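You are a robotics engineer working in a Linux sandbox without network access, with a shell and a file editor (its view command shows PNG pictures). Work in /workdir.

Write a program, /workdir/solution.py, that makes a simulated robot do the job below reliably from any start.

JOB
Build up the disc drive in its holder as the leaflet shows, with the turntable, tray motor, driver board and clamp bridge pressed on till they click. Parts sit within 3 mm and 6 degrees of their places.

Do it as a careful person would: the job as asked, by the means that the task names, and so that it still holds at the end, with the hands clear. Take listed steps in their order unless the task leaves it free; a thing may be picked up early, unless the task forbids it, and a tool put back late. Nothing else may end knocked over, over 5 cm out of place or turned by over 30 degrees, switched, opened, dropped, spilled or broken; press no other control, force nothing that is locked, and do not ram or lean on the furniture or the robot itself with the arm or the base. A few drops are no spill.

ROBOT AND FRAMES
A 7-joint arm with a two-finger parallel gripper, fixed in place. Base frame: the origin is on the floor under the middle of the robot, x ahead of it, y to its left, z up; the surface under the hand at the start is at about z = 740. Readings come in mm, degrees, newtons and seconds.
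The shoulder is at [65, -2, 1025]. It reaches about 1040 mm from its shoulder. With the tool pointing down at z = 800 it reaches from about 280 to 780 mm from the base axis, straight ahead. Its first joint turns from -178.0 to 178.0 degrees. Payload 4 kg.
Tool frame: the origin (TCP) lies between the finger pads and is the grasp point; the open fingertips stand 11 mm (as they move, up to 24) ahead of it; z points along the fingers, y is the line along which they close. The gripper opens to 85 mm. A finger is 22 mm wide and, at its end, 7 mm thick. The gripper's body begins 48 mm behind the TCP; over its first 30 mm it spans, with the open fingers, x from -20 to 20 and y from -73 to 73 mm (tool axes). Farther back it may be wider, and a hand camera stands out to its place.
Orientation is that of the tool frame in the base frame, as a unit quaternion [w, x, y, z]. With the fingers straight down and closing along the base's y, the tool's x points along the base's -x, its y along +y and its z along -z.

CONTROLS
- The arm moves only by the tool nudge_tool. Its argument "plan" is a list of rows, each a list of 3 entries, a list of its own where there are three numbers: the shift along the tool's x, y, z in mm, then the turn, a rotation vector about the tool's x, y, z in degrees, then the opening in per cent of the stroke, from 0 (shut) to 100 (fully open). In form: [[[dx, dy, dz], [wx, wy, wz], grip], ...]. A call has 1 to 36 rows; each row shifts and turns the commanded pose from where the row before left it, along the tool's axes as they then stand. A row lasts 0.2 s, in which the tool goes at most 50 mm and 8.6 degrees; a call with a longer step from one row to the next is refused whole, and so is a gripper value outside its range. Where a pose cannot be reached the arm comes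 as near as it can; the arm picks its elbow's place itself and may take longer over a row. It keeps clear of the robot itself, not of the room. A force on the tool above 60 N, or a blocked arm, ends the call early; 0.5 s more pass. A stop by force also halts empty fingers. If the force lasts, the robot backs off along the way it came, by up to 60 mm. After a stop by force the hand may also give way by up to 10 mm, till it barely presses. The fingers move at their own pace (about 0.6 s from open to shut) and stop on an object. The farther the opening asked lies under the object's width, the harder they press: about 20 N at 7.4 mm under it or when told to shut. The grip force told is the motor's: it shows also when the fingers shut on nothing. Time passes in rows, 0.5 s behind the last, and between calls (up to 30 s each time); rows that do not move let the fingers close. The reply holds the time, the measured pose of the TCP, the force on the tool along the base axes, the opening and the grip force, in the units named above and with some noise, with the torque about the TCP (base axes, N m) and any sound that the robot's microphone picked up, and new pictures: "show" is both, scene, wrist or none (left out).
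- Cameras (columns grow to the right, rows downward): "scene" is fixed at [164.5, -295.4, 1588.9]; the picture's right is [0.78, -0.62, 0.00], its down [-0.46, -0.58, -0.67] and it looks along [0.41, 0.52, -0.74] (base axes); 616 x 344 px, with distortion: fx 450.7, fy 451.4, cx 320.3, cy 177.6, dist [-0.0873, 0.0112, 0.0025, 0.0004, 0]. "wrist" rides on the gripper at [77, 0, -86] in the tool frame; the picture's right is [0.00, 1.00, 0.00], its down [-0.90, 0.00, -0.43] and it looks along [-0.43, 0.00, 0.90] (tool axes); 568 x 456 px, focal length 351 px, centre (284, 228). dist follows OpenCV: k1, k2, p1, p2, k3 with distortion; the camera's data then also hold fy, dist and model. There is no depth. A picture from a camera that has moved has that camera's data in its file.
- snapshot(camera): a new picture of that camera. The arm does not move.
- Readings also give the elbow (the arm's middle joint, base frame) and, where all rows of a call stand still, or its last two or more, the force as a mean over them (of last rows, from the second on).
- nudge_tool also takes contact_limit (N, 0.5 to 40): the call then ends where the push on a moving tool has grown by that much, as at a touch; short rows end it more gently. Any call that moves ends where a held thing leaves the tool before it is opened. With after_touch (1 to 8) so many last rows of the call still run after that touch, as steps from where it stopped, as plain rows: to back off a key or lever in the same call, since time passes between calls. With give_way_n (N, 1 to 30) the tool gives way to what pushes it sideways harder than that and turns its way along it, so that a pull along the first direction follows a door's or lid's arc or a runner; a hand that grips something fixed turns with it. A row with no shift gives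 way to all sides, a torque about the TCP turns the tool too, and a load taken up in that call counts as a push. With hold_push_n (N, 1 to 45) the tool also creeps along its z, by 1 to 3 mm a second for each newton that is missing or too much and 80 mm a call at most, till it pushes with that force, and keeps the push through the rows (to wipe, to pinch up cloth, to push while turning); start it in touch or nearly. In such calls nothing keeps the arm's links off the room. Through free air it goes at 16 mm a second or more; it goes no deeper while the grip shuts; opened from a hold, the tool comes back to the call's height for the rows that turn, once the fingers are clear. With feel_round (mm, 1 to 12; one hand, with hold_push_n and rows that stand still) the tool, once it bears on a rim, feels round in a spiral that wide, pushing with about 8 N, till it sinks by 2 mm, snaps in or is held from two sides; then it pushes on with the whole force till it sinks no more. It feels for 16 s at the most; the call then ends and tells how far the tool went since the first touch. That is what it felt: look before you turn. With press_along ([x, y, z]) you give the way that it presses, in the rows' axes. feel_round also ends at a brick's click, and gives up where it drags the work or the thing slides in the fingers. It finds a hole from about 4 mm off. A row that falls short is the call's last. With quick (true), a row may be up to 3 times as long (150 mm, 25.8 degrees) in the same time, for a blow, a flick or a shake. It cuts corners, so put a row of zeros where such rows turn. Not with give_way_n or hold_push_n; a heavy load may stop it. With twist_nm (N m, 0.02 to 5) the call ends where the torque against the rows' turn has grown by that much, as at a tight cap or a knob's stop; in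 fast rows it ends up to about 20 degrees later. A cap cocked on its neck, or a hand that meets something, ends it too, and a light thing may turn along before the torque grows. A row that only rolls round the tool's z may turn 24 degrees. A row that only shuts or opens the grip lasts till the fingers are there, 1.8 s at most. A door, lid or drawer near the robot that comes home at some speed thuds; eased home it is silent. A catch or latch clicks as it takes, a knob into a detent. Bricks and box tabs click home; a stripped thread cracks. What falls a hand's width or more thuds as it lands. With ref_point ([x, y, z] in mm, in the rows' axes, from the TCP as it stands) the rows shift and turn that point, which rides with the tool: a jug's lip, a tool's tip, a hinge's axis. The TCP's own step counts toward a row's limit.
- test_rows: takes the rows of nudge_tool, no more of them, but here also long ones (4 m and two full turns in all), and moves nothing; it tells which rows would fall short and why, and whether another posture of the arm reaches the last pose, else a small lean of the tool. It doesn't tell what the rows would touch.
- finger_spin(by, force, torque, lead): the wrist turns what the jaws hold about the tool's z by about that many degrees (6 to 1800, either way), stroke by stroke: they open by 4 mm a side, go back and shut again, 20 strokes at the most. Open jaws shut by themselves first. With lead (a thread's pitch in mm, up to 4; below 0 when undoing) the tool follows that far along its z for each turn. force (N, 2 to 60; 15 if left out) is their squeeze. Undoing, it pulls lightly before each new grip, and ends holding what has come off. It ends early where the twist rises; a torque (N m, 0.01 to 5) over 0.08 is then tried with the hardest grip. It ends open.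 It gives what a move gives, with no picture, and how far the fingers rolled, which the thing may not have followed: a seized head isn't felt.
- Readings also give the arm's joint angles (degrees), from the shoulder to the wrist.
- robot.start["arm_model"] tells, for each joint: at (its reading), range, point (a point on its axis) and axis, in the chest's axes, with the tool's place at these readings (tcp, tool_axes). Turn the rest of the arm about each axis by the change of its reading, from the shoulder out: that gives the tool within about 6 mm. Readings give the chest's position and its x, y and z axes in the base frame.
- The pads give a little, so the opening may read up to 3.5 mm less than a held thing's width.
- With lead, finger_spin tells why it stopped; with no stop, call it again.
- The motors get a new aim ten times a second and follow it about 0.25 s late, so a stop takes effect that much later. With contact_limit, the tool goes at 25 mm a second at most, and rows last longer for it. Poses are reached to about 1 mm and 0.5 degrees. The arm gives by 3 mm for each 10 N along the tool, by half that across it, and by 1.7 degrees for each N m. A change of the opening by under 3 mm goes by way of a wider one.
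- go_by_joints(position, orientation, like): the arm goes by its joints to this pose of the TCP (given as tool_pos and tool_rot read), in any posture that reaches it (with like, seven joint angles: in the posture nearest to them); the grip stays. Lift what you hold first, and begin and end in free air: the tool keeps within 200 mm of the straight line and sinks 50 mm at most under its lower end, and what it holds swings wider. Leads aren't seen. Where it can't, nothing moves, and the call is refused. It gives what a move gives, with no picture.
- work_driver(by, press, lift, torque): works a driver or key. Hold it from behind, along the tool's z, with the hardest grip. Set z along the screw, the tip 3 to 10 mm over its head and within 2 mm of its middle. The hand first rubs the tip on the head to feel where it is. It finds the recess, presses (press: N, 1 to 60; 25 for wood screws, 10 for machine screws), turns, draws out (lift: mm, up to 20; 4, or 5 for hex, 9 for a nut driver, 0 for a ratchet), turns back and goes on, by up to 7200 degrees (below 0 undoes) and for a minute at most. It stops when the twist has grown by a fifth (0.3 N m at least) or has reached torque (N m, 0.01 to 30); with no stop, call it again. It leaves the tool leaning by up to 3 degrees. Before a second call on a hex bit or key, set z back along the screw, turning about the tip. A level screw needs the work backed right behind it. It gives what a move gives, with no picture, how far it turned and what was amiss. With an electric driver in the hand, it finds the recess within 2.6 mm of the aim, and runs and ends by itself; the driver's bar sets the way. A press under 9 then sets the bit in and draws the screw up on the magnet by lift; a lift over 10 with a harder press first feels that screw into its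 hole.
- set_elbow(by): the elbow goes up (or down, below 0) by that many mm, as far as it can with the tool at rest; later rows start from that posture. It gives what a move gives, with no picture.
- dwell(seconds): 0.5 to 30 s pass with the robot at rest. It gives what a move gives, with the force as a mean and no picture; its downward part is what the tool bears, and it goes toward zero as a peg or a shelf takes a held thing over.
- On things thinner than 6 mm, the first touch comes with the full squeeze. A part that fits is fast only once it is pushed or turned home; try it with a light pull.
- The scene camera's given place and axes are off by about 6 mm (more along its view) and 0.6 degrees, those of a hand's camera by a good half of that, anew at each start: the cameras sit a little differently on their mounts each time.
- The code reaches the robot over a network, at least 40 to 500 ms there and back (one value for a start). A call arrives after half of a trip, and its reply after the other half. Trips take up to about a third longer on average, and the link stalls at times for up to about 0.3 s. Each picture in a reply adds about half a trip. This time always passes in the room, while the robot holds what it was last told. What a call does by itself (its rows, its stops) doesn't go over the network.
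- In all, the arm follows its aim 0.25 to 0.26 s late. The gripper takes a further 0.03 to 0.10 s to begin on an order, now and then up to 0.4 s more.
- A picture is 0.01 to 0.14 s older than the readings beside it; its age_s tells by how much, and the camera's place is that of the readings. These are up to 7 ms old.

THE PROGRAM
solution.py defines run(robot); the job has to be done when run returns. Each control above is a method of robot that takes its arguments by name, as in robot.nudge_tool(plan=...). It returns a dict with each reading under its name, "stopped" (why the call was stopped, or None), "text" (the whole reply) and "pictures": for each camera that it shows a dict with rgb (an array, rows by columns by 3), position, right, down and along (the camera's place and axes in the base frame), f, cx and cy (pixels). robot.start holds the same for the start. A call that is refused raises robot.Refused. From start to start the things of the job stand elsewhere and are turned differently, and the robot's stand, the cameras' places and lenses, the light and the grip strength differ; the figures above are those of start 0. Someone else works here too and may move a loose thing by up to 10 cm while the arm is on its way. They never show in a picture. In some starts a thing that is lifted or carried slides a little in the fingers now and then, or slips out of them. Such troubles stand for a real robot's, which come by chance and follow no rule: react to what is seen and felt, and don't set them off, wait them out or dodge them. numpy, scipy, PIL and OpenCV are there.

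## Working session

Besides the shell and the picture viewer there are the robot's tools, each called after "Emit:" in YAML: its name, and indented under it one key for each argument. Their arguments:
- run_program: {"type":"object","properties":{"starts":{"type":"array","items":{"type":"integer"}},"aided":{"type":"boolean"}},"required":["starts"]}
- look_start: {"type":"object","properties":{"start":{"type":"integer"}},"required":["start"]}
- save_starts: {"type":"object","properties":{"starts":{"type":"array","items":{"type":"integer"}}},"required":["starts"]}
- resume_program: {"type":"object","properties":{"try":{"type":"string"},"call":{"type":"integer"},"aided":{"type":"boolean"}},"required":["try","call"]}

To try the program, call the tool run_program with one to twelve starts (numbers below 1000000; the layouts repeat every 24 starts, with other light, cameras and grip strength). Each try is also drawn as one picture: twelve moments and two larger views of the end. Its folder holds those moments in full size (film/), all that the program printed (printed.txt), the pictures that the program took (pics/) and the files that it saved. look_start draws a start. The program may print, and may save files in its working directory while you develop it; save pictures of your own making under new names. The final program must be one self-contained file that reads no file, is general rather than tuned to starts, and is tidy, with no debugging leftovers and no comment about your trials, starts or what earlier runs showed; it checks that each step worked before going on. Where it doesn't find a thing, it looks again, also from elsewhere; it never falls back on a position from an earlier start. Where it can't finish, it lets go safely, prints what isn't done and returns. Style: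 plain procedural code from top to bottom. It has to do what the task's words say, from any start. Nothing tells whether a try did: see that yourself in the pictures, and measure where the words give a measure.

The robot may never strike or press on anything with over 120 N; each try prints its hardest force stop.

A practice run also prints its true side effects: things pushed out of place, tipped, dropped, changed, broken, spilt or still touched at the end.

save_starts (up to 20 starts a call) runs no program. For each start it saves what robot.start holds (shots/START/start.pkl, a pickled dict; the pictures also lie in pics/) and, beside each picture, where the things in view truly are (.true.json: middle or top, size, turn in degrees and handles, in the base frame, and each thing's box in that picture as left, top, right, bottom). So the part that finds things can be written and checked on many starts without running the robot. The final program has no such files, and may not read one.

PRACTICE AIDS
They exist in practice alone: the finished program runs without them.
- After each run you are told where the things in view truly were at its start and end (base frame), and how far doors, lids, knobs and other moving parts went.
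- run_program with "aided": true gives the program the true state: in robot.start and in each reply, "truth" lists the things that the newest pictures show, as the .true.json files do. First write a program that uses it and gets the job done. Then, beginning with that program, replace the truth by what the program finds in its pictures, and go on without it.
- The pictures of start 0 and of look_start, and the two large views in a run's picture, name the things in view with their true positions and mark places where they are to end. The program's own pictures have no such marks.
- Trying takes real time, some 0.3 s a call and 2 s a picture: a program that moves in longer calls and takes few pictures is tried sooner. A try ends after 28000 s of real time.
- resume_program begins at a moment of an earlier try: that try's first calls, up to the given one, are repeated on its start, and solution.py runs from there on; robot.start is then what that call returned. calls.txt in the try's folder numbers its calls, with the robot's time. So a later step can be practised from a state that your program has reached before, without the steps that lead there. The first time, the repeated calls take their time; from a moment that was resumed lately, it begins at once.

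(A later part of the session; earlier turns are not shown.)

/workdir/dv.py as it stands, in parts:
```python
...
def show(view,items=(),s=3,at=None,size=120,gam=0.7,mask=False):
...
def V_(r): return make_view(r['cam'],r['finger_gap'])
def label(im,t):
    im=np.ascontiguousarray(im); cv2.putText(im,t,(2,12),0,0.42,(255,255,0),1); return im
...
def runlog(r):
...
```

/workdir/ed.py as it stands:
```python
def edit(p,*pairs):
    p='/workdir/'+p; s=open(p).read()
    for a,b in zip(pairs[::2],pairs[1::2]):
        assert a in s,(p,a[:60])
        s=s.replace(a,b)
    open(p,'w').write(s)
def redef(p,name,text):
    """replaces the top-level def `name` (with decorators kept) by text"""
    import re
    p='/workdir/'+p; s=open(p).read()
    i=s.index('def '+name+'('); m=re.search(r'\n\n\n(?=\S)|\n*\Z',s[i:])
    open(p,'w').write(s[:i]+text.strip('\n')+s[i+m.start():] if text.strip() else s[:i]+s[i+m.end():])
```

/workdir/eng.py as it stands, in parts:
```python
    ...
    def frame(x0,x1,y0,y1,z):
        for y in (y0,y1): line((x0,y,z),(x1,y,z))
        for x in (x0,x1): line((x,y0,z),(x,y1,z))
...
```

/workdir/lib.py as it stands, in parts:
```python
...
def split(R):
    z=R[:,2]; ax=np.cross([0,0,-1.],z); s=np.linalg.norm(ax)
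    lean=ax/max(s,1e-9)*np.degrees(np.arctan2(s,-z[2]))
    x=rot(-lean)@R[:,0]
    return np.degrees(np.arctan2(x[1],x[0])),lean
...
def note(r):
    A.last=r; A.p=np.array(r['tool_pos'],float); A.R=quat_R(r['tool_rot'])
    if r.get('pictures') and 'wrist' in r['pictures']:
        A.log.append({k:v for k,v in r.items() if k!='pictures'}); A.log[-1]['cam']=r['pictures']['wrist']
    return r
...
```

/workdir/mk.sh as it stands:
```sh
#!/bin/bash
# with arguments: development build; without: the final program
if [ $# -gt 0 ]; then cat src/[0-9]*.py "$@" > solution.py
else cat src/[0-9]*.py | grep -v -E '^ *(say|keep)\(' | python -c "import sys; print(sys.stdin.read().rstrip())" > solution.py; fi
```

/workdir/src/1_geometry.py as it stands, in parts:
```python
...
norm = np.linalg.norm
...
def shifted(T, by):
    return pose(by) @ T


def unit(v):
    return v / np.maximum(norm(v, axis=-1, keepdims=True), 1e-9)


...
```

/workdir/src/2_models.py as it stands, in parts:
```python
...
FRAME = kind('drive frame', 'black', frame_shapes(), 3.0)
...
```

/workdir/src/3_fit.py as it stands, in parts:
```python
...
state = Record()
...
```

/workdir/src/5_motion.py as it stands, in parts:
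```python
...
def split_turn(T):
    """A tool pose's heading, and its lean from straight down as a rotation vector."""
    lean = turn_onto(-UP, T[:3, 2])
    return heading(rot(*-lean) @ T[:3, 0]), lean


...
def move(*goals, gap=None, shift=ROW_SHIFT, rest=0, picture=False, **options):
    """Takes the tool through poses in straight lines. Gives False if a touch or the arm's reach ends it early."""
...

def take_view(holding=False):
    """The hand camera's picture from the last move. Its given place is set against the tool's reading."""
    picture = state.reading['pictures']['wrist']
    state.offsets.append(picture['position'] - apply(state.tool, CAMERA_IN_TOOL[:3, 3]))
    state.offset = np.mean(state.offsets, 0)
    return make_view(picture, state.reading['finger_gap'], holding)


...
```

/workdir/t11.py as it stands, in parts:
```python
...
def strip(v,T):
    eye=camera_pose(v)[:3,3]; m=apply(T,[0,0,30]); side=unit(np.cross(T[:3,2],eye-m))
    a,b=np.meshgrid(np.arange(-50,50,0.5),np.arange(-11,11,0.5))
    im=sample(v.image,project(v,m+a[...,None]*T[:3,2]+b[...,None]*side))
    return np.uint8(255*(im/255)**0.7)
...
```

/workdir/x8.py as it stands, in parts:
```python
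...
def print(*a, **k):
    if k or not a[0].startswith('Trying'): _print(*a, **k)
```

```bash
cd /workdir && ./sm2.sh 042_start4 && grep -n "" runs/042_start4/say.txt | sed -n 1,110p | cut -c1-170 | tr -s ' '
```

```text
== runs/042_start4
35 damper s.76 (450,242,745) t0 TR d1 t0/0 c3 seat l0>0 p11 p-1 ok?0.51 !51 blue damper is not seen in its seat
59 damper s.54 (690,342,763) t3 TR d1 t0/3 c3 seat l3>0 dn6 !67 fingers met something on way down
72 damper s.56 (689,342,763) t4 TR d1 t0/4 c3 seat l4>0 dn6 !79 fingers met something on way down
84 damper s.55 (690,343,763) t5 TR d1 t0/5 c3 seat l5>0 dn7 !91 fingers met something on way down
97 damper s.55 (691,343,763) t4 TR d2 t0/4 c4 seat l4>0 dn7 !104 fingers met something on way down
110 damper s.54 (691,343,762) t4 TR d1 t0/4 c4 seat l29>25 dn3 !117 fingers met something on way down
122 damper s.55 (691,343,763) t2 TR d1 t0/2 c4 seat l2>0 dn6 !129 fingers met something on way down
135 damper s.55 (691,343,763) t2 TR d2 t0/2 c4 seat l2>0 dn5 !141 fingers met something on way down
146 damper s.55 (691,343,763) t4 TR d1 t0/4 c5 seat l29>25 dn5 !151 fingers met something on way down
157 damper s.55 (691,343,763) t3 TR d1 t0/3 c5 seat l28>25 dn5 !164 fingers met something on way down
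170 damper s.57 (692,343,763) t3 TR d1 t0/3 c5 seat l3>0 p25 p7 p7 p7 p7 p7 !206 blue damper would not go in
216 damper s.77 (359,302,745) t0 TR d1 t0/0 c3 seat l0>0 p8 p8 p8 p8 ok?0.58
249 damper s.76 (432,69,745) t0 TR d1 t0/0 c2 seat l8>8 !250 blue damper is no longer where it was seen
258 damper s.77 (401,139,745) t0 TR d1 t0/0 c2 seat l8>8 p8 p8 p7 p7 p8 p8 !292 blue damper would not go in
302 damper s.76 (356,301,745) t0 TR d1 t0/0 c2 seat l8>8 p8 p7 p8 p8 ok?0.55 P P P ok?0.57 !338 blue damper is not seen in its seat
346 damper s.63 (691,262,762) t5 TR d1 t4/5 c2 seat l3>8 dn0 p8 p8 ok?0.53 P P P ok?0.57 !372 blue damper is not seen in its seat
380 damper s.65 (692,263,762) t3 TR d1 t4/3 c2 seat l5>8 dn1 p6 p6 p7 p6 ok?0.45 P P P ok?0.57 !419 blue damper is not seen in its seat
427 damper s.65 (685,264,762) t4 TR d1 t4/4 c2 seat l5>8 p8 p8 p8 p8 p8 p8 !464 blue damper would not go in
474 damper s.74 (357,298,745) t0 TR d1 t0/0 c2 seat l8>8 p8 p8 ok?0.57 P P P ok?0.59 !504 blue damper is not seen in its seat
512 damper s.64 (690,263,762) t4 TR d1 t4/4 c2 seat l4>8 p8 p8 p8 p8 p8 p8 ok?0.55
557 damper s.73 (360,97,745) t0 TR d1 t0/0 c3 seat l8>8 p8 p2 ok?0.27 P ok?0.33 !582 orange damper is not seen in its seat
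590 damper s.65 (584,391,748) t21 TR d1 t22/21 c0 ASIDE l13>8
602 damper s.79 (359,300,745) t0 TR d1 t0/0 c3 seat l8>8 p10 p9 p10 p6 ok?0.36 P P P ok?0.35 !639 orange damper is not seen in its seat
647 damper s.63 (619,336,753) t0 TR d2 t5/0 c6 seat l0>0 dn6 !654 fingers met something on way down
659 damper s.61 (619,336,753) t0 TR d2 t5/0 c6 seat l0>0 dn6 !666 fingers met something on way down
672 damper s.63 (619,336,753) t0 TR d2 t5/0 c11 seat l0>0 dn6 !679 fingers met something on way down
685 damper s.61 (620,337,755) t7 TR d0 t5/7 c13 seat l6>8 dn2 EMPTY !692 orange damper is not between fingers
698 damper s.61 (620,336,753) t0 TR d2 t5/0 c11 seat l0>0 dn6 !702 fingers met something on way down
708 damper s.61 (620,337,753) t0 TR d2 t5/0 c12 seat l8>8 dn8 !715 fingers met something on way down
721 damper s.62 (621,337,755) t6 TR d1 t5/6 c14 seat l8>8 dn3 !728 fingers met something on way down
734 damper s.59 (620,337,755) t6 TR d0 t5/6 c13 seat l26>25 dn6 !741 fingers met something on way down
747 damper s.62 (621,337,755) t7 TR d1 t5/7 c15 seat l7>0 dn6 !754 fingers met something on way down !756 TROUBLE orange damper could not be put in
attempts 32 756:2169/162 TROUBLE the orange damper could not b
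1:32:83/8 frame [620.08 300.31 748. ] -89.98 2 spot [358. 300. 740.]
2:32:83/9 ---- checkpoint 0 275452 194888
3:35:97/9 truth [-0.23 0.11 0.46] tilt 0 seen 0.00
4:35:97/10 blue damper 0.76 [449.77 242.11 745.46] tilt 0.00 cost 2.52 True 14.60 6 0 (30.00 [ 0. -0. 0.]) (0.02 [ 0.01 0.05 -0. ])
5:36:101/10 before grip 0.48
6:40:107/10 down False [ 0.13 -0.71 -0.69]
7:41:109/10 shut 14.80 [0.0, 0.6, -0.2]
8:41:109/10 in hand 14.80 0.58 [ 0. -0.02 0. ]
9:43:116/10 in hand 14.80 0.64 [-0. -0.05 -0. ]
10:45:119/10 lowered [ 0.97 0.34 17.26] [0.6, 0.2, 1.1]
11:46:122/10 pushed 6 [ 0.17 0.44 11.06] [0.8, 1.2, -1.6]
12:47:141/10 >> the tool went since the first touch: [-0.8, 0.9, -0.2]
13:47:141/10 pushed 8 [-0.33 1.14 -0.84] [-2.4, -8.4, 9.3]
14:51:152/11 seated 0.51 0.29 [-3.46 1.01 1.42] [0.06 0.4 0. ]
15:51:152/11 MISHAP the blue damper is not seen in its seat
16:59:171/14 truth [ 0.6 -0.35 1.04] tilt 0 seen 3.29
17:59:171/15 blue damper 0.54 [689.6 341.65 763.04] tilt 3.29 cost 3.14 True 14.60 6 0 (30.82 [ 0.05 -3.29 0. ]) (0.02 [ 0.01 0.05 -0. ])
18:61:179/15 before grip 0.31
19:66:186/15 down True [-0.64 0.47 6.07]
20:67:188/15 MISHAP the fingers met something on the way down
21:72:199/17 truth [0.34 0.13 1.45] tilt 0 seen 3.89
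22:72:199/18 blue damper 0.56 [689.34 342.13 763.45] tilt 3.89 cost 3.21 True 14.60 6 0 (59.07 [ 1.89 -3.4 0. ]) (0.02 [ 0.01 0.05 -0. ])
23:73:206/18 before grip 0.30
24:78:213/18 down True [ 0.36 -0.07 5.66]
25:79:215/18 MISHAP the fingers met something on the way down
26:84:226/21 truth [0.59 0.57 0.94] tilt 0 seen 5.11
27:84:226/22 blue damper 0.55 [689.59 342.57 762.94] tilt 5.11 cost 3.25 True 14.60 6 0 (-121.14 [ 4.37 -2.64 0. ]) (0.02 [ 0.01 0.05 -0. ])
28:85:236/22 before grip 0.40
29:90:243/22 down True [0.53 0.57 6.61]
30:91:245/22 MISHAP the fingers met something on the way down
31:97:261/24 truth [0.59 0.7 1.19] tilt 0 seen 4.01
32:97:261/25 blue damper 0.55 [690.59 342.7 763.19] tilt 4.01 cost 3.71 True 14.60 6 0 (86.28 [ 3.67 -1.61 0. ]) (0.02 [ 0.01 0.05 -0. ])
33:98:268/25 before grip 0.36
34:103:275/25 down True [0.77 0.09 6.53]
35:104:277/25 MISHAP the fingers met something on the way down
36:110:291/28 truth [0.71 0.74 0.21] tilt 0 seen 3.84
37:110:291/29 blue damper 0.54 [690.71 342.74 762.21] tilt 3.84 cost 4.23 True 14.60 6 0 (48.34 [ 21.54 -19.17 0. ]) (0.02 [ 0.02 -24.95 0. ])
38:111:298/29 before grip 0.47
39:116:305/29 down True [-0.85 -0.68 2.97]
40:117:307/29 MISHAP the fingers met something on the way down
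41:122:317/31 truth [-0.12 -0.37 1.26] tilt 0 seen 1.64
42:122:317/32 blue damper 0.55 [690.88 342.63 763.26] tilt 1.64 cost 3.86 True 14.60 6 0 (-121.22 [ 1.23 -1.08 0. ]) (10.02 [ 0.01 0.05 -0. ])
43:123:327/33 before grip 0.39
44:128:335/33 down True [-0.2 1.17 6.35]
45:129:336/33 MISHAP the fingers met something on the way down
46:135:352/35 truth [ 0.03 -0.38 1.49] tilt 0 seen 1.67
47:135:352/36 blue damper 0.55 [691.03 342.62 763.49] tilt 1.67 cost 3.89 True 14.60 6 0 (-95.34 [-0.44 -1.61 0. ]) (0.02 [ 0.01 0.05 -0. ])
48:136:361/36 before grip 0.35
49:140:367/36 down True [-0.67 0.52 5.49]
50:141:369/36 MISHAP the fingers met something on the way down
51:146:382/38 truth [0. 0.11 1.35] tilt 0 seen 3.57
52:146:382/40 blue damper 0.55 [691. 343.11 763.35] tilt 3.57 cost 4.63 True 14.60 6 0 (76.11 [27.53 -7.47 0. ]) (0.02 [ 0.02 -24.95 0. ])
53:147:389/40 before grip 0.51
54:150:394/40 down True [ 0.79 -0.08 4.9 ]
55:151:396/40 MISHAP the fingers met something on the way down
56:157:409/42 truth [-0.05 -0.01 0.86] tilt 0 seen 2.90
57:157:409/44 blue damper 0.55 [690.95 342.99 762.86] tilt 2.90 cost 4.88 True 14.60 6 0 (-107.08 [25.85 -9.52 0. ]) (-179.98 [ 0.02 -24.95 0. ])
58:158:419/44 before grip 0.44
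59:163:427/44 down True [ 0.49 -0.56 5.39]
60:164:429/44 MISHAP the fingers met something on the way down
61:170:444/47 truth [ 0.71 -0.32 0.93] tilt 0 seen 2.96
62:170:444/49 blue damper 0.57 [691.71 342.68 762.93] tilt 2.96 cost 5.49 True 14.60 6 0 (-1.13 [ 2.54 -1.53 0. ]) (0.02 [ 0.01 0.05 -0. ])
63:171:452/49 before grip 0.31
64:175:458/49 down False [ 0.24 -0.39 -0.13]
65:176:460/49 shut 14.90 [0.3, -0.2, -0.3]
66:176:460/49 in hand 14.90 0.54 [0.23 0.1 0. ]
67:179:466/49 in hand 14.90 0.54 [ 0.02 -0.07 0.01]
68:184:473/49 lowered [ 1.34 0.76 25.47] [-1.1, -0.5, 1.4]
69:185:476/49 pushed 6 [ 1.14 0.86 25.27] [-2.2, -1.5, 6.0]
70:186:487/49 >> the tool went since the first touch: [-6.3, -4.3, -18.1] stopped in row 10: it sank and bears again, or is held from two sides; the commanded pose 
71:186:487/49 pushed 8 [-5.16 -3.04 7.37] [-0.1, 0.0, 0.4]
72:188:491/49 in hand 14.40 0.34 [-0. -0.12 -0. ]
73:193:500/49 lowered [ 0.34 -0.43 7.47] [0.0, -0.5, 0.1]
74:194:502/49 pushed 6 [ 1.04 -0.03 7.37] [-1.1, 0.1, 5.7]
75:195:520/49 >> the tool went since the first touch: [2.9, 2.1, -0.4]
76:195:520/49 pushed 8 [3.94 2.07 6.87] [-1.0, 2.9, 5.5]
77:197:524/49 in hand 14.40 0.37 [-0.01 0.26 -0.01]
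78:202:532/49 lowered [ 0.51 -0.67 6.87] [0.4, -0.6, 1.1]
79:203:535/49 pushed 6 [1.41 0.53 7.17] [0.4, -0.8, 5.9]
80:204:552/49 >> the tool went since the first touch: [0.4, -3.9, -0.3]
81:204:552/49 pushed 8 [ 1.51 -3.57 6.57] [1.2, 2.5, 6.6]
82:206:558/49 MISHAP the blue damper would not go in
83:208:565/50 in hand 14.30 0.34 [-0.01 -0.16 -0. ]
84:209:568/50 aside [-0.02 0.38 -1.09]
85:216:583/50 truth [ 0.31 -0.27 0.46] tilt 0 seen 0.00
86:216:583/51 blue damper 0.77 [359.31 301.73 745.46] tilt 0.00 cost 2.52 True 14.60 6 0 (40.00 [-0. 0. 0.]) (0.02 [ 0.01 0.05 -0. ])
87:217:586/51 before grip 0.54
88:222:594/51 down False [ 0.09 -0.23 -1.19]
89:223:596/51 shut 14.90 [-0.5, 0.7, -0.1]
90:223:596/51 in hand 14.90 0.56 [-0.7 0.05 -0. ]
91:225:604/51 in hand 14.90 0.63 [-0. -0.17 -0. ]
92:230:612/51 lowered [-0.24 -0.01 7.86] [0.0, -0.3, 0.5]
93:231:615/51 pushed 6 [0.46 0.19 7.76] [-0.3, 0.5, 3.8]
94:232:632/51 >> the tool went since the first touch: [1.1, -3.5, 0.1]
95:232:632/51 pushed 8 [ 1.56 -3.31 7.86] [1.7, 3.1, 6.1]
96:235:639/51 in hand 14.90 0.63 [0. 0.17 0. ]
97:240:648/51 lowered [0.59 1.12 7.86] [0.2, 0.1, 1.2]
98:241:651/51 pushed 6 [-0.11 -0.28 7.56] [-1.8, -1.2, 5.7]
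99:242:668/52 >> the tool went since the first touch: [-0.8, 3.1, -0.1]
100:242:668/52 pushed 8 [-0.91 2.52 7.56] [-4.9, -4.1, 10.0]
101:246:679/52 seated 0.58 0.39 [-1.02 0.23 1.29] [-0.48 0.5 0. ]
102:246:679/52 ---- checkpoint 1 283424 208828
103:249:687/52 truth [ 0.75 -0.41 0.46] tilt 0 seen 0.00
104:249:687/53 blue damper 0.76 [431.75 68.59 745.46] tilt 0.00 cost 1.74 True 14.60 6 0 (10.00 [-1.39 7.88 0. ]) (0.02 [ 0.01 8.05 -0. ])
105:250:691/53 before grip 0.00
106:250:691/53 MISHAP the blue damper is no longer where it was seen
107:258:707/54 truth [0.2 0.39 0.46] tilt 0 seen 0.00
108:258:707/55 blue damper 0.77 [401.2 139.39 745.46] tilt 0.00 cost 1.74 True 14.60 6 0 (20.00 [-2.74 7.52 0. ]) (0.02 [ 0.01 8.05 -0. ])
109:259:711/55 before grip 0.55
110:264:718/55 down False [ 0.2 0.29 -0.1 ]
```

```bash
cd /workdir && for s in 9 11 19 7 2; do echo == $s; grep -E "MISHAP|RESULT" runs/042_start$s/say.txt | grep -v "test drop" | cut -c1-75 | sed 's/(array.*//' | tr '\n' ';'; echo; done
```

```text
== 9
162:357/40 MISHAP the guide rod is not between the fingers;206:453/52 RESULT 2 ([  34.04 -332.42   -6.  ] 0 None) ([44.04 16.58 19.  ];252:543/57 RESULT 1 ([  34.04 -332.42   -6.  ] 0 None) ([45.04 17.58 19.  ];298:630/61 RESULT 1 ([  34.04 -332.42   -6.  ] 0 None) ([45.04 17.58 19.  ];342:714/65 RESULT 1 ([  34.04 -332.42   -6.  ] 0 None) ([45.04 17.58 19.  ];370:782/75 RESULT 1 ([ 44.04 -16.42  19.  ] 23 None) ([45.04 17.58 19.  ] 2;395:834/78 RESULT 1 ([ 44.04 -17.42  19.  ] 26 None) ([44.04 17.58 19.  ] 2;440:922/81 RESULT 1 ([ 45.04 -16.42  19.  ] 17 None) ([45.04 17.58 19.  ] 2;482:1003/85 RESULT 1 ([ 45.04 -15.42  19.  ] 23 None) ([45.04 18.58 19.  ] ;
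== 11
97:210/17 MISHAP the orange damper is no longer where it was seen;212:445/34 RESULT 1 ([ -83.95 -203.22    2.  ] 0 None) ([43.05 16.78 19.  ];239:499/37 RESULT 1 ([ -83.95 -203.22    2.  ] 0 None) ([43.05 16.78 19.  ];284:592/42 RESULT 1 ([ -83.95 -203.22    2.  ] 0 None) ([43.05 16.78 19.  ];309:643/45 RESULT 1 ([ -83.95 -203.22    2.  ] 0 None) ([43.05 16.78 19.  ];334:709/55 RESULT 1 ([ 43.05 -17.22  19.  ] 0 None) ([43.05 16.78 19.  ] 90;379:803/59 RESULT 1 ([ 43.05 -17.22  19.  ] 0 None) ([43.05 17.78 19.  ] 90;423:890/63 RESULT 1 ([ 43.05 -17.22  19.  ] 0 None) ([43.05 16.78 19.  ] 90;449:943/66 RESULT 1 ([ 43.05 -18.22  19.  ] 0 None) ([43.05 15.78 19.  ] 90;
== 19
181:363/29 RESULT 1 ([44.92 16.   19.  ] 0 None) ([ -14.08 -365.     -6.  ];225:447/34 RESULT 1 ([43.92 16.   19.  ] 23 None) ([ -14.08 -365.     -6.  ;252:498/37 RESULT 1 ([42.92 18.   19.  ] 0 None) ([ -14.08 -365.     -6.  ];297:588/41 RESULT 1 ([43.92 17.   19.  ] 90 None) ([ -14.08 -365.     -6.  ;325:652/47 RESULT 1 ([43.92 17.   19.  ] 90 None) ([ 43.92 -17.    19.  ] 0;371:741/51 RESULT 1 ([43.92 16.   19.  ] 90 None) ([ 43.92 -17.    19.  ] 2;412:822/55 RESULT 1 ([42.92 16.   19.  ] 90 None) ([ 43.92 -18.    19.  ] 2;437:871/58 RESULT 1 ([42.92 16.   19.  ] 90 None) ([ 42.92 -17.    19.  ] 0;
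== 7
98:226/20 MISHAP the orange damper is no longer where it was seen;188:409/39 RESULT 1 ([44.83 16.87 19.  ] 67 None) ([ -26.17 -217.13    2.  ;231:494/43 RESULT 1 ([44.83 15.87 19.  ] 67 None) ([ -26.17 -217.13    2.  ;277:579/47 RESULT 1 ([44.83 15.87 19.  ] 67 None) ([ -26.17 -217.13    2.  ;304:630/50 RESULT 1 ([44.83 16.87 19.  ] 68 None) ([ -26.17 -217.13    2.  ;354:740/63 RESULT 1 ([44.83 16.87 19.  ] 67 None) ([ 44.83 -17.13  19.  ] 0;400:826/66 RESULT 1 ([44.83 16.87 19.  ] 67 None) ([ 44.83 -17.13  19.  ] 0;427:877/69 RESULT 1 ([44.83 15.87 19.  ] 67 None) ([ 43.83 -18.13  19.  ] 4;471:963/73 RESULT 1 ([43.83 16.87 19.  ] 67 None) ([ 43.83 -17.13  19.  ] 2;
== 2
97:241/16 MISHAP the orange damper is no longer where it was seen;129:319/23 MISHAP the fingers met something on the way down;192:482/36 RESULT 1 ([ -28.47 -324.43   -1.  ] 74 None) ([45.53 17.57 19.  ;235:582/40 RESULT 1 ([ -28.47 -324.43   -1.  ] 74 None) ([45.53 17.57 19.  ;276:683/44 RESULT 1 ([ -28.47 -324.43   -1.  ] 74 None) ([45.53 17.57 19.  ;324:807/48 RESULT 1 ([ -28.47 -324.43   -1.  ] 74 None) ([43.53 15.57 19.  ;337:848/60 MISHAP the guide rod is not between the fingers;352:886/65 MISHAP the guide rod is not between the fingers;391:987/72 MISHAP the guide rod is not between the fingers;423:1063/75 RESULT 4 ([ 44.53 -18.43  19.  ] 67 None) ([44.53 15.57 19.  ] ;464:1161/78 RESULT 1 ([ 45.53 -17.43  19.  ] 67 None) ([45.53 16.57 19.  ] ;508:1262/81 RESULT 1 ([ 45.53 -17.43  19.  ] 45 None) ([45.53 17.57 19.  ] ;552:1362/85 RESULT 1 ([ 45.53 -16.43  19.  ] 45 None) ([45.53 17.57 19.  ] ;
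```

```bash
cd /workdir && export OMP_NUM_THREADS=1 OPENBLAS_NUM_THREADS=1; sed -n 43,53p runs/042_start4/calls.txt | cut -c1-260; cat > t66.py <<'E'
from dv import *
L=runlog('042_start4'); ims=[]
for e in L:
    if 41<=e['call']<=59 or e['call'] in (26,27):
        print(e['call'],e['tag'],e['tool'][:3,3],e['force'],e['finger_gap'],[(t['name'][:7],t['centre'],t.get('tilt'),t.get('turn')) for t in e.get('truth') or [] if t['name'] in('drive frame','blue damper') and t['centre'][0]>500])
        if 'cam' in e and e['call']>42 or e['call']==27:
            v=V_(e); ims.append(label(show(v,[(FRAME.model,state.frame.T)],s=1),str(e['call'])))
ims=ims[:6]; cv2.imwrite('v/a.png',np.vstack([np.hstack(ims[:3]),np.hstack(ims[3:6])])[...,::-1])
E
python t66.py
```

```text
43 115.6 s nudge_tool
44 117.4 s nudge_tool
45 119.1 s nudge_tool
46 122.0 s nudge_tool
47 140.7 s nudge_tool
48 143.6 s nudge_tool
49 146.0 s nudge_tool
50 147.9 s nudge_tool
51 151.8 s nudge_tool
52 153.8 s nudge_tool
53 155.7 s nudge_tool
26 view [549.3 264.  869.6] [0.2, 0.7, -0.3] 85.1 [('drive f', [620.0, 300.0, 770.0], 0, None)]
27 view [594.5 291.4 860.5] [1.0, -0.5, 0.1] 85.1 [('drive f', [620.0, 300.0, 770.0], 0, None)]
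41 hand [449.9 241.6 765.2] [0.0, 0.6, -0.2] 14.8 [('drive f', [620.0, 300.0, 770.0], 0, None)]
43 hand [686.6 336.2 807. ] [-0.2, -0.2, 0.7] 14.8 [('blue da', [687.0, 336.0, 788.0], 1, None), ('drive f', [620.0, 300.0, 770.0], 0, None)]
50 released [685.3 346.5 802.1] [0.3, -0.1, 0.8] 19.8 [('blue da', [689.0, 342.0, 762.0], 0, None), ('drive f', [624.0, 300.0, 779.0], 0, None)]
51 seat [672.6 292.4 826.7] [0.4, -0.1, -0.3] 85.4 [('blue da', [689.0, 342.0, 762.0], 0, None), ('drive f', [624.0, 300.0, 779.0], 0, None)]
54 view [609.1 203.4 838.1] [0.5, -0.3, -0.7] 85.4 [('blue da', [689.0, 342.0, 762.0], 0, None), ('drive f', [624.0, 300.0, 779.0], 0, None)]
55 view [650.3 283.  836.8] [1.3, -0.7, -0.3] 85.4 [('blue da', [689.0, 342.0, 762.0], 0, None), ('drive f', [624.0, 300.0, 779.0], 0, None)]
56 view [560.7 301.1 837.9] [-0.3, 0.3, -1.0] 85.4 [('blue da', [689.0, 342.0, 762.0], 0, None), ('drive f', [624.0, 300.0, 779.0], 0, None)]
57 view [633.5 247.  849.3] [0.1, -0.3, 0.1] 85.4 [('blue da', [689.0, 342.0, 762.0], 0, None), ('drive f', [624.0, 300.0, 779.0], 0, None)]
58 view [666.1 329.3 852.9] [-0.3, -0.1, 0.8] 85.4 [('blue da', [689.0, 342.0, 762.0], 0, None), ('drive f', [624.0, 300.0, 779.0], 0, None)]
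59 found [576.8 342.7 853.4] [0.0, -0.1, -0.4] 85.4 [('blue da', [689.0, 342.0, 762.0], 0, None), ('drive f', [624.0, 300.0, 779.0], 0, None)]
```

View /workdir/v/a.png

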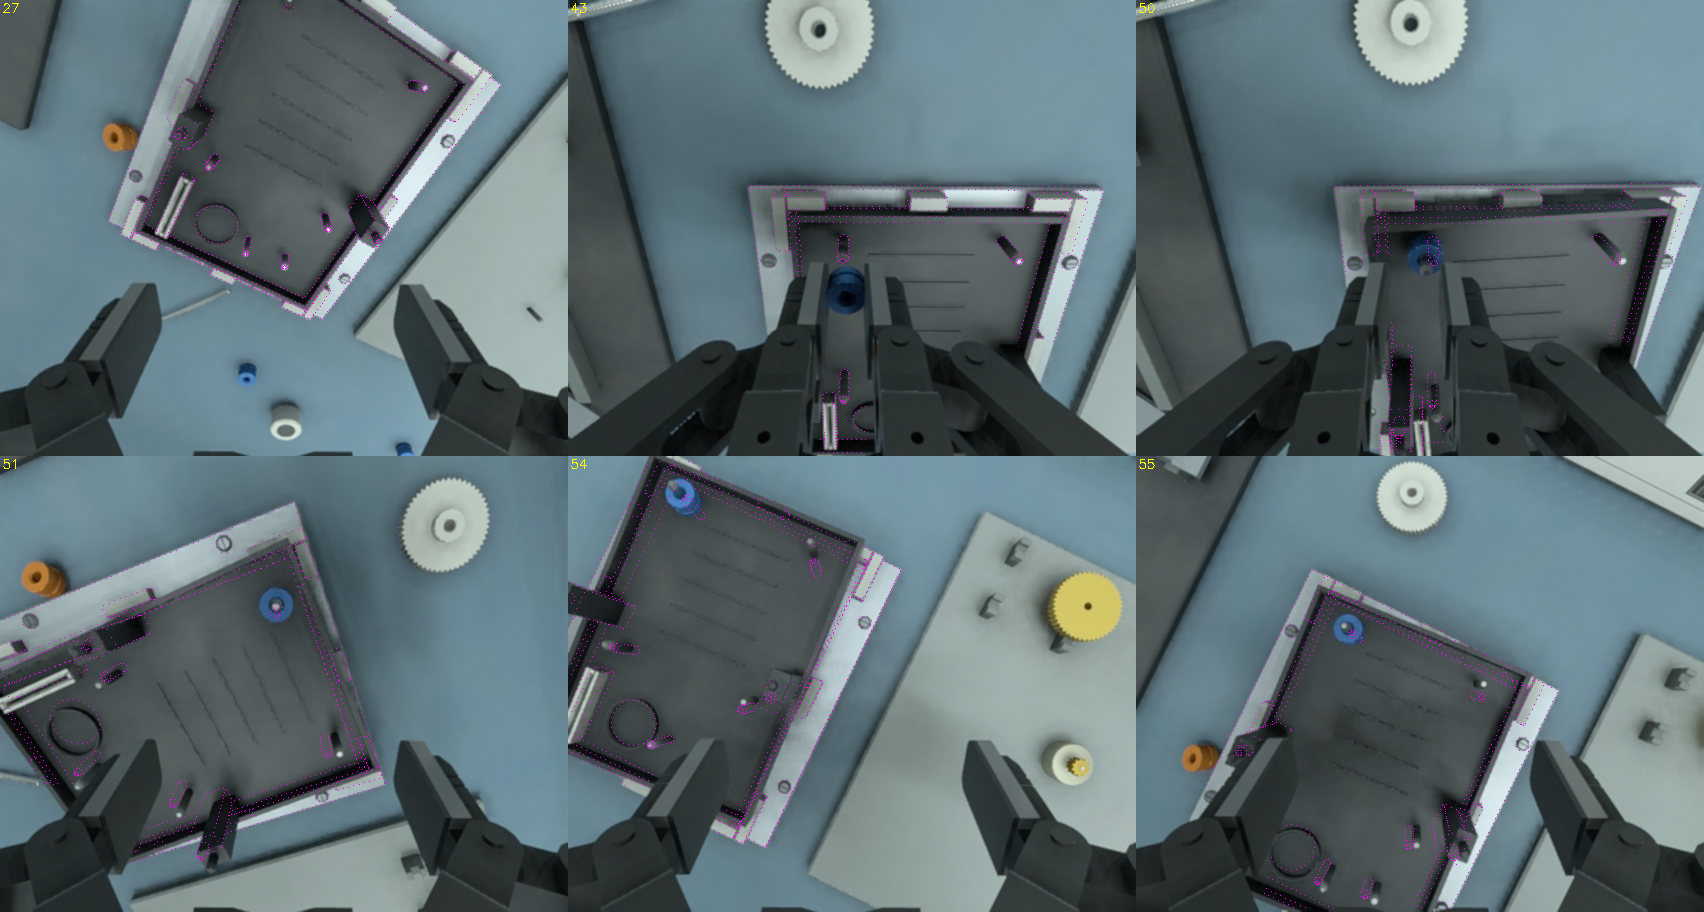

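```bash
cd /workdir && cat > x10.py <<'E'


def say(*a): pass
def keep(*a, **k): pass
def _p(tag):
    r = state.reading
    print(tag, r['tool_pos'], r['force'], r['moment'], r['finger_gap'], np.round(split_turn(state.tool)[1], 1), [t['centre'] for t in r.get('truth') or [] if t['name'] == 'drive frame'],
          [l for l in r['text'].split('\n') if 'command' in l or 'gave' in l or 'went' in l])
def run(robot):
    state.robot, state.gap, state.sounds = robot, 0, []
    note(robot.start); _p('start')
    EXP
E
mkx() { sed "s/    EXP/    $1/" x10.py > v/x10.py; sh mk.sh v/x10.py; }
mkx "press(3, 2); _p('press'); move(gap=state.reading['finger_gap'] + 5, rest=4); _p('open'); move(shifted(state.tool, UP * 30), shift=8, rest=1, picture=True); _p('up')"
```

```text
(no output)
```

Emit:
resume_program:
  try: "042_start4"
  call: 47
  aided: true

```text
start 4: the program ran to its end; ended at 148 s after 3 calls; force stops 0; side effects: none; picture: runs/043_start4/film.png
truly, at the start (base frame, mm): orange damper middle [584.0, 391.0, 748.0], turned 37.0 degrees; orange damper middle [360.0, 97.0, 745.0], turned -50.0 degrees; blue damper middle [431.0, 69.0, 745.0], turned 78.0 degrees; blue damper middle [450.0, 242.0, 745.0], turned 133.0 degrees; motor deck middle [530.0, 528.0, 755.0], turned -62.0 degrees; guide rod middle [783.0, 426.0, 747.0], turned -166.0 degrees; guide rod middle [490.0, 306.0, 742.0], turned 56.0 degrees; laser sled middle [805.0, -13.0, 748.0], turned 50.0 degrees; large gear middle [776.0, 347.0, 746.0], turned 153.0 degrees; double gear middle [731.0, 120.0, 757.0], turned -128.0 degrees; disc clamper middle [421.0, 190.0, 749.0], turned -108.0 degrees; turntable middle [651.0, -61.0, 752.0], turned 64.0 degrees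; tray motor middle [652.0, 85.0, 757.0], turned 51.0 degrees; driver board middle [730.0, 38.0, 762.0], turned -90.0 degrees; clamp bridge middle [745.0, 514.0, 762.0], turned -91.0 degrees; drive frame middle [620.0, 300.0, 770.0], turned -90.0 degrees
truly, at the end (base frame, mm): orange damper middle [584.0, 391.0, 748.0], turned 37.0 degrees; orange damper middle [360.0, 97.0, 745.0], turned -50.0 degrees; blue damper middle [431.0, 69.0, 745.0], turned 78.0 degrees; blue damper middle [689.0, 342.0, 762.0], turned 113.0 degrees; motor deck middle [530.0, 528.0, 755.0], turned -62.0 degrees; guide rod middle [783.0, 426.0, 747.0], turned -166.0 degrees; guide rod middle [490.0, 306.0, 742.0], turned 56.0 degrees; laser sled middle [805.0, -13.0, 748.0], turned 50.0 degrees; large gear middle [776.0, 347.0, 746.0], turned 153.0 degrees; double gear middle [731.0, 120.0, 757.0], turned -128.0 degrees; disc clamper middle [421.0, 190.0, 749.0], turned -108.0 degrees; turntable middle [651.0, -61.0, 752.0], turned 64.0 degrees; tray motor middle [652.0, 85.0, 757.0], turned 51.0 degrees; driver board middle [730.0, 38.0, 762.0], turned -90.0 degrees; clamp bridge middle [745.0, 514.0, 762.0], turned -91.0 degrees; drive frame middle [624.0, 300.0, 779.0], turned -86.0 degrees
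start [687.7, 339.2, 772.2] [-3.3, -8.8, 9.0] [-0.13, 0.03, 0.0] 14.3 [-0.8  0.6  0. ] [[620.0, 301.0, 770.0]] ['the tool went since the first touch: [-0.8, 0.9, -0.2]']
press [687.6, 339.2, 772.3] [-0.5, -7.1, 1.8] [-0.09, -0.04, -0.01] 14.3 [-0.8  0.3  0. ] [[620.0, 301.0, 770.0]] []
open [687.7, 338.6, 772.5] [0.7, -2.6, -0.1] [-0.03, -0.02, 0.0] 19.3 [-0.9  0.3  0. ] [[620.0, 301.0, 770.0]] []
up [685.1, 346.4, 802.3] [0.1, 0.1, 0.5] [-0.01, 0.0, 0.01] 19.5 [-0.2  0.5  0. ] [[624.0, 300.0, 779.0]] []
```

```bash
cd /workdir && cat > mkx.sh <<'E'
python - "$1" <<'P'
import sys
open('/workdir/v/x10.py','w').write(open('/workdir/x10.py').read().replace('EXP',sys.argv[1].replace('\n','\n    ')))
P
sh mk.sh v/x10.py
E
sh mkx.sh "print(robot.start['text'][-700:]); press(3, 2); _p('press'); move(rest=4); _p('rest'); move(gap=state.reading['finger_gap'] + 5, rest=4); _p('open')
for k in range(8): move(shifted(state.tool, UP * 3), shift=8, rest=1); _p('up')"
```

```text
(no output)
```

Emit:
resume_program:
  try: "042_start4"
  call: 47
  aided: true

```text
start 4: the program ran to its end; ended at 159 s after 11 calls; force stops 0; side effects: none; picture: runs/044_start4/film.png
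truly, at the start (base frame, mm): orange damper middle [584.0, 391.0, 748.0], turned 37.0 degrees; orange damper middle [360.0, 97.0, 745.0], turned -50.0 degrees; blue damper middle [431.0, 69.0, 745.0], turned 78.0 degrees; blue damper middle [450.0, 242.0, 745.0], turned 133.0 degrees; motor deck middle [530.0, 528.0, 755.0], turned -62.0 degrees; guide rod middle [783.0, 426.0, 747.0], turned -166.0 degrees; guide rod middle [490.0, 306.0, 742.0], turned 56.0 degrees; laser sled middle [805.0, -13.0, 748.0], turned 50.0 degrees; large gear middle [776.0, 347.0, 746.0], turned 153.0 degrees; double gear middle [731.0, 120.0, 757.0], turned -128.0 degrees; disc clamper middle [421.0, 190.0, 749.0], turned -108.0 degrees; turntable middle [651.0, -61.0, 752.0], turned 64.0 degrees; tray motor middle [652.0, 85.0, 757.0], turned 51.0 degrees; driver board middle [730.0, 38.0, 762.0], turned -90.0 degrees; clamp bridge middle [745.0, 514.0, 762.0], turned -91.0 degrees; drive frame middle [620.0, 300.0, 770.0], turned -90.0 degrees
truly, at the end (base frame, mm): orange damper middle [584.0, 391.0, 748.0], turned 37.0 degrees; orange damper middle [360.0, 97.0, 745.0], turned -50.0 degrees; blue damper middle [431.0, 69.0, 745.0], turned 78.0 degrees; blue damper middle [689.0, 343.0, 762.0], turned 105.0 degrees; motor deck middle [530.0, 528.0, 755.0], turned -62.0 degrees; guide rod middle [783.0, 426.0, 747.0], turned -166.0 degrees; guide rod middle [490.0, 306.0, 742.0], turned 56.0 degrees; laser sled middle [805.0, -13.0, 748.0], turned 50.0 degrees; large gear middle [776.0, 347.0, 746.0], turned 153.0 degrees; double gear middle [731.0, 120.0, 757.0], turned -128.0 degrees; disc clamper middle [421.0, 190.0, 749.0], turned -108.0 degrees; turntable middle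 [651.0, -61.0, 752.0], turned 64.0 degrees; tray motor middle [652.0, 85.0, 757.0], turned 51.0 degrees; driver board middle [730.0, 38.0, 762.0], turned -90.0 degrees; clamp bridge middle [745.0, 514.0, 762.0], turned -91.0 degrees; drive frame middle [625.0, 300.0, 779.0], turned -85.0 degrees
start [687.7, 339.2, 772.2] [-3.3, -8.8, 9.0] [-0.13, 0.03, 0.0] 14.3 [-0.8  0.6  0. ] [[620.0, 301.0, 770.0]] ['the tool went since the first touch: [-0.8, 0.9, -0.2]']
time: 140.7
tool_pos: [687.7, 339.2, 772.2]
tool_rot: [0.007, 1.0, -0.016, -0.005]
force: [-3.3, -8.8, 9.0]
mean force: [-0.14, 0.04, 7.06]
moment: [-0.13, 0.03, 0.0]
finger_gap: 14.3
finger_force: 42.3
joint angles: [32.3, 75.9, 22.6, 23.2, -21.7, 83.5, -25.4]
elbow: [408.4, 213.7, 1127.1]
joints allow a turn about the tool's z of: [150.0, -200.0]
the tool went since the first touch: [-0.8, 0.9, -0.2]
chest position: [-0.3, -0.4, 1024.8]
chest axes: [[1.0, 0.0, 0.0003], [0.0, 1.0, 0.0003], [-0.0003, -0.0003, 1.0]]
press [687.6, 339.2, 772.3] [-1.2, -7.5, 3.3] [-0.1, -0.03, -0.01] 14.3 [-0.8  0.3  0. ] [[620.0, 301.0, 770.0]] []
rest [687.6, 339.2, 772.3] [-0.5, -7.6, 3.6] [-0.11, -0.02, 0.02] 14.3 [-0.8  0.3  0. ] [[620.0, 301.0, 770.0]] []
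open [687.7, 338.6, 772.6] [0.2, -2.6, -0.4] [-0.02, -0.03, 0.02] 18.9 [-0.9  0.3  0. ] [[620.0, 301.0, 770.0]] []
up [686.8, 341.5, 773.9] [1.0, -4.9, -0.9] [-0.09, -0.04, -0.03] 19.9 [-0.6  0.5  0. ] [[620.0, 301.0, 770.0]] []
up [685.2, 342.5, 776.4] [1.5, -4.7, -1.5] [-0.06, 0.03, -0.02] 19.9 [-0.6  0.6  0. ] [[619.0, 301.0, 771.0]] []
up [685.2, 343.0, 779.2] [1.6, -5.1, -1.3] [-0.08, -0.06, -0.04] 19.9 [-0.5  0.6  0. ] [[619.0, 303.0, 776.0]] []
up [685.5, 344.0, 782.7] [0.7, -4.3, 0.2] [-0.13, -0.01, 0.02] 19.9 [-0.5  0.6  0. ] [[619.0, 306.0, 783.0]] []
up [685.2, 344.9, 786.2] [-0.4, -3.4, -1.0] [-0.11, -0.01, 0.0] 19.9 [-0.5  0.6  0. ] [[619.0, 308.0, 787.0]] []
up [685.1, 344.9, 789.0] [-0.5, -3.1, -1.2] [-0.04, 0.0, 0.0] 19.9 [-0.5  0.6  0. ] [[619.0, 307.0, 786.0]] []
up [685.6, 346.5, 792.6] [1.2, -0.4, -0.3] [0.0, 0.0, 0.02] 19.7 [-0.2  0.5  0. ] [[625.0, 300.0, 779.0]] []
up [685.1, 345.3, 795.8] [0.2, 0.3, 0.3] [0.02, -0.01, 0.0] 19.7 [-0.2  0.5  0. ] [[625.0, 300.0, 779.0]] []
```

```bash
cd /workdir && sh mkx.sh "press(3, 2); _p('press')
for k in range(2): move(rest=8, give_way_n=1); _p('give')
move(gap=state.reading['finger_gap'] + 5, rest=4); _p('open')
move(shifted(state.tool, UP * 30), shift=8, rest=1); _p('up')"
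```

```text
(no output)
```

Emit:
resume_program:
  try: "042_start4"
  call: 47
  aided: true

```text
start 4: the program ran to its end; ended at 153 s after 5 calls; force stops 0; side effects: none; picture: runs/045_start4/film.png
truly, at the start (base frame, mm): orange damper middle [584.0, 391.0, 748.0], turned 37.0 degrees; orange damper middle [360.0, 97.0, 745.0], turned -50.0 degrees; blue damper middle [431.0, 69.0, 745.0], turned 78.0 degrees; blue damper middle [450.0, 242.0, 745.0], turned 133.0 degrees; motor deck middle [530.0, 528.0, 755.0], turned -62.0 degrees; guide rod middle [783.0, 426.0, 747.0], turned -166.0 degrees; guide rod middle [490.0, 306.0, 742.0], turned 56.0 degrees; laser sled middle [805.0, -13.0, 748.0], turned 50.0 degrees; large gear middle [776.0, 347.0, 746.0], turned 153.0 degrees; double gear middle [731.0, 120.0, 757.0], turned -128.0 degrees; disc clamper middle [421.0, 190.0, 749.0], turned -108.0 degrees; turntable middle [651.0, -61.0, 752.0], turned 64.0 degrees; tray motor middle [652.0, 85.0, 757.0], turned 51.0 degrees; driver board middle [730.0, 38.0, 762.0], turned -90.0 degrees; clamp bridge middle [745.0, 514.0, 762.0], turned -91.0 degrees; drive frame middle [620.0, 300.0, 770.0], turned -90.0 degrees
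truly, at the end (base frame, mm): orange damper middle [584.0, 391.0, 748.0], turned 37.0 degrees; orange damper middle [360.0, 97.0, 745.0], turned -50.0 degrees; blue damper middle [431.0, 69.0, 745.0], turned 78.0 degrees; blue damper middle [689.0, 343.0, 762.0], turned 114.0 degrees; motor deck middle [530.0, 528.0, 755.0], turned -62.0 degrees; guide rod middle [783.0, 426.0, 747.0], turned -166.0 degrees; guide rod middle [490.0, 306.0, 742.0], turned 56.0 degrees; laser sled middle [805.0, -13.0, 748.0], turned 50.0 degrees; large gear middle [776.0, 347.0, 746.0], turned 153.0 degrees; double gear middle [731.0, 120.0, 757.0], turned -128.0 degrees; disc clamper middle [421.0, 190.0, 749.0], turned -108.0 degrees; turntable middle [651.0, -61.0, 752.0], turned 64.0 degrees; tray motor middle [652.0, 85.0, 757.0], turned 51.0 degrees; driver board middle [730.0, 38.0, 762.0], turned -90.0 degrees; clamp bridge middle [745.0, 514.0, 762.0], turned -91.0 degrees; drive frame middle [625.0, 300.0, 779.0], turned -86.0 degrees
start [687.7, 339.2, 772.2] [-3.3, -8.8, 9.0] [-0.13, 0.03, 0.0] 14.3 [-0.8  0.6  0. ] [[620.0, 301.0, 770.0]] ['the tool went since the first touch: [-0.8, 0.9, -0.2]']
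press [687.6, 339.2, 772.3] [-1.2, -7.5, 3.3] [-0.1, -0.03, -0.01] 14.3 [-0.8  0.3  0. ] [[620.0, 301.0, 770.0]] []
give [687.6, 339.2, 772.3] [-0.5, -7.6, 3.6] [-0.11, -0.02, 0.02] 14.3 [-0.8  0.3  0. ] [[620.0, 301.0, 770.0]] []
give [687.6, 339.2, 772.3] [-0.3, -7.7, 3.7] [-0.11, -0.06, -0.01] 14.3 [-0.8  0.3  0. ] [[620.0, 301.0, 770.0]] []
open [687.7, 338.7, 772.3] [0.7, -2.3, 0.9] [-0.04, -0.01, 0.01] 19.0 [-0.9  0.3  0. ] [[620.0, 301.0, 770.0]] []
up [685.2, 346.0, 801.9] [0.5, 0.0, 0.3] [0.0, 0.01, 0.01] 19.6 [-0.2  0.5  0. ] [[625.0, 300.0, 779.0]] []
```

```bash
cd /workdir && cat > t67.py <<'E'
import glob,re,numpy as np,collections
num=lambda s:[float(x) for x in re.findall(r'-?\d+\.?\d*',s)]
R=collections.defaultdict(list)
for f in sorted(glob.glob('runs/0[2-4]*/say.txt')):
    if f<'runs/026' or '042_start4' in f: continue
    name=None; seq=[]
    for l in open(f):
        rest=l.split(' ',1)[-1]
        if ' cost ' in l and ' tilt ' in l: name=re.match(r'\D+',rest)[0].strip()
        elif rest.startswith('lowered'): seq=[num(rest)]
        elif rest.startswith('pushed'): seq.append(num(rest)[1:])
        elif rest.startswith('seated') and seq:
            R[name].append((f[5:-8],seq)); seq=[]
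for n,v in R.items():
    F=np.array([np.hypot(*s[-1][3:5]) for _,s in v]); print(n,len(v),'presses',np.bincount([len(s) for _,s in v],minlength=4)[1:],'lat',np.percentile(F,[50,80,95,100]).round(1))
    for f,s in v:
        if len(s)==3 and n!='guide rod': print('    ',f,[round(x[2],1) for x in s],'Fz6',s[1][5],'F',s[2][3:])
E
python t67.py
```

```text
blue damper 138 presses [87 36 15] lat [0.9 2.1 3.3 6.6]
     026_start66 [17.1, 16.8, -0.3] Fz6 5.6 F [0.2, 0.5, 0.1]
     031_start99 [8.3, 7.0, -0.1] Fz6 5.6 F [1.2, -0.1, -0.2]
     032_start112 [16.4, 16.1, -1.2] Fz6 5.5 F [-0.2, 0.0, -1.0]
     032_start96 [16.4, 10.9, -0.7] Fz6 1.8 F [-2.2, 0.7, 0.6]
     033_start3 [16.5, 10.5, -1.4] Fz6 -0.4 F [0.3, 1.5, 1.1]
     034_start123 [17.3, 16.4, -0.8] Fz6 5.2 F [0.5, -0.3, 0.6]
     035_start125 [17.7, 9.7, -0.4] Fz6 0.5 F [-0.6, 1.4, 0.8]
     035_start132 [17.0, 8.0, -0.8] Fz6 0.3 F [-0.3, 0.6, 1.3]
     035_start132 [16.5, 7.3, -1.0] Fz6 4.9 F [0.2, -0.5, 1.2]
     036_start135 [17.1, 11.9, -1.1] Fz6 0.1 F [0.8, 0.2, 0.5]
     036_start136 [18.1, 17.8, 0.2] Fz6 7.2 F [3.2, -1.5, 9.0]
     036_start157 [17.2, 15.4, -0.2] Fz6 6.9 F [-0.2, 0.7, 1.1]
     040_start5 [16.7, 7.1, -1.3] Fz6 0.6 F [0.6, 1.1, 0.0]
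     041_start11 [17.0, 16.1, -1.1] Fz6 7.0 F [-0.1, 0.2, -0.1]
     042_start19 [17.2, 12.1, -0.5] Fz6 -1.2 F [-0.4, 0.1, -0.8]
orange damper 139 presses [56 48 35] lat [1.  2.1 3.2 8.7]
     026_start52 [17.6, 7.8, -1.1] Fz6 1.4 F [0.0, -0.1, 0.6]
     026_start66 [17.2, 2.3, -1.2] Fz6 2.4 F [0.3, 0.1, 1.3]
     026_start67 [18.2, 9.8, -1.5] Fz6 5.3 F [1.6, -0.3, 0.7]
     029_start80 [17.6, 1.7, 1.6] Fz6 6.2 F [-1.1, 0.1, 1.2]
     029_start81 [17.6, 7.0, -1.4] Fz6 1.8 F [0.0, -0.7, 0.4]
     029_start88 [2.0, 1.8, 2.1] Fz6 5.9 F [0.8, 0.1, 2.4]
     031_start115 [17.0, 7.9, -2.1] Fz6 2.2 F [-1.2, 0.0, -0.3]
     031_start98 [17.4, 6.1, -0.7] Fz6 0.3 F [-0.4, 0.8, 0.4]
     031_start99 [17.9, 9.4, -1.3] Fz6 0.6 F [0.4, -0.3, 0.7]
     031_start99 [16.2, 5.5, -0.8] Fz6 1.9 F [-0.5, -0.1, -0.2]
     032_start100 [14.8, 14.7, 14.7] Fz6 4.4 F [-2.1, -5.4, 10.4]
     032_start100 [37.9, 37.8, 12.9] Fz6 6.3 F [-0.9, -0.4, 1.2]
     032_start100 [38.8, 38.7, 14.2] Fz6 5.7 F [-0.5, 0.9, 1.1]
     032_start105 [17.0, 16.1, 0.7] Fz6 6.1 F [2.7, 1.3, 8.6]
     032_start105 [16.2, 11.7, -1.4] Fz6 -1.1 F [-0.8, 1.0, 1.2]
     032_start106 [16.5, 11.3, -0.8] Fz6 0.0 F [-4.3, -6.7, 8.9]
     032_start109 [17.1, 16.1, -1.2] Fz6 6.4 F [0.4, 0.3, 1.2]
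     032_start113 [17.5, 12.9, -0.2] Fz6 0.1 F [0.0, -0.8, 1.3]
     034_start120 [17.4, 9.2, -1.3] Fz6 5.1 F [0.9, 0.7, 0.6]
     034_start123 [17.4, 16.4, -0.8] Fz6 5.5 F [-0.2, 0.7, 0.8]
     035_start132 [17.9, 16.6, -1.0] Fz6 5.7 F [-0.4, -0.9, 0.9]
     036_start135 [16.6, 5.3, -1.2] Fz6 0.8 F [1.5, 0.5, 0.9]
     036_start137 [17.8, 13.4, 0.1] Fz6 -0.6 F [-0.3, 0.0, 0.9]
     036_start153 [16.8, 7.1, -1.3] Fz6 -0.8 F [0.4, 1.4, 0.7]
     036_start157 [17.4, 16.2, -1.7] Fz6 5.9 F [-1.0, -0.3, 1.1]
     040_start2 [9.2, 8.1, -0.5] Fz6 4.4 F [-0.1, -0.1, -0.5]
     040_start3 [17.1, 8.8, -0.8] Fz6 0.1 F [0.3, 0.2, 0.5]
     040_start3 [16.8, 7.4, -1.4] Fz6 0.0 F [-0.4, 1.0, 0.3]
     040_start7 [17.4, 16.2, 1.6] Fz6 5.2 F [-5.1, -7.0, 10.1]
     041_start19 [18.5, 17.6, 0.1] Fz6 5.2 F [-0.6, -0.4, 1.1]
     041_start4 [16.1, 3.1, -0.6] Fz6 0.0 F [0.9, -1.1, -0.3]
     041_start7 [16.8, 3.1, -0.6] Fz6 0.0 F [1.7, 0.4, 0.4]
     042_start7 [17.2, 8.3, 0.6] Fz6 -0.6 F [-5.9, -4.1, 6.6]
     042_start9 [16.7, 11.0, -1.2] Fz6 -0.1 F [6.8, -1.7, 6.6]
     042_start9 [17.2, 16.3, -0.9] Fz6 7.7 F [0.3, 0.6, 1.4]
motor deck 67 presses [61  4  2] lat [0.7 1.  1.7 3.7]
     026_start51 [8.7, 8.5, 0.3] Fz6 6.5 F [-0.4, -0.1, 0.6]
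     029_start73 [2.2, 2.1, 0.5] Fz6 4.3 F [-0.5, 1.0, 0.4]
guide rod 141 presses [116  16   9] lat [0.8 1.3 2.7 4.9]
laser sled 49 presses [44  2  3] lat [0.7 1.1 3.3 4.6]
     026_start66 [2.3, 2.1, 0.8] Fz6 5.5 F [-1.4, -4.1, 7.1]
     029_start85 [1.9, 1.9, 2.0] Fz6 5.7 F [3.5, 3.0, 5.1]
     029_start87 [1.6, 1.6, 1.1] Fz6 5.1 F [-2.7, -3.6, 7.1]
turntable 47 presses [44  3  0] lat [0.6 0.9 1.4 2.7]
large gear 47 presses [45  2  0] lat [0.9 1.2 1.7 4.6]
tray motor 47 presses [47  0  0] lat [0.7 1.2 1.6 1.8]
double gear 47 presses [44  3  0] lat [0.7 1.2 2.5 4. ]
driver board 47 presses [35 12  0] lat [0.9 2.  3.7 4.9]
clamp bridge 47 presses [39  8  0] lat [0.9 1.5 2.5 4.5]
disc clamper 47 presses [45  2  0] lat [0.6 0.9 1.5 3.6]
```

```bash
cd /workdir && cat > e1.py <<'E'
from ed import *
edit('src/5_motion.py','''def take_view(holding=False):''','''def ease_off():
    """Moves the hand the way that it is pushed, until it no longer bears sideways on anything."""
    for _ in range(12):
        force = np.multiply(state.reading['force'], [1, 1, 0])
        if norm(force) < 2.2:
            return
        move(shifted(state.tool, unit(force) * min(0.2 * norm(force), 1)), rest=1)
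        say('eased', force, state.reading['force'], state.tool[:3, 3])


def take_view(holding=False):''')
E
python e1.py; sed -i 's/^def say(\*a): pass/def say(*a): print(*a)/' x10.py; sh mkx.sh "press(3, 2); _p('press'); ease_off()
move(gap=state.reading['finger_gap'] + 5, rest=4); _p('open'); ease_off()
move(shifted(state.tool, UP * 30), shift=8, rest=1); _p('up')"
```

```text
(no output)
```

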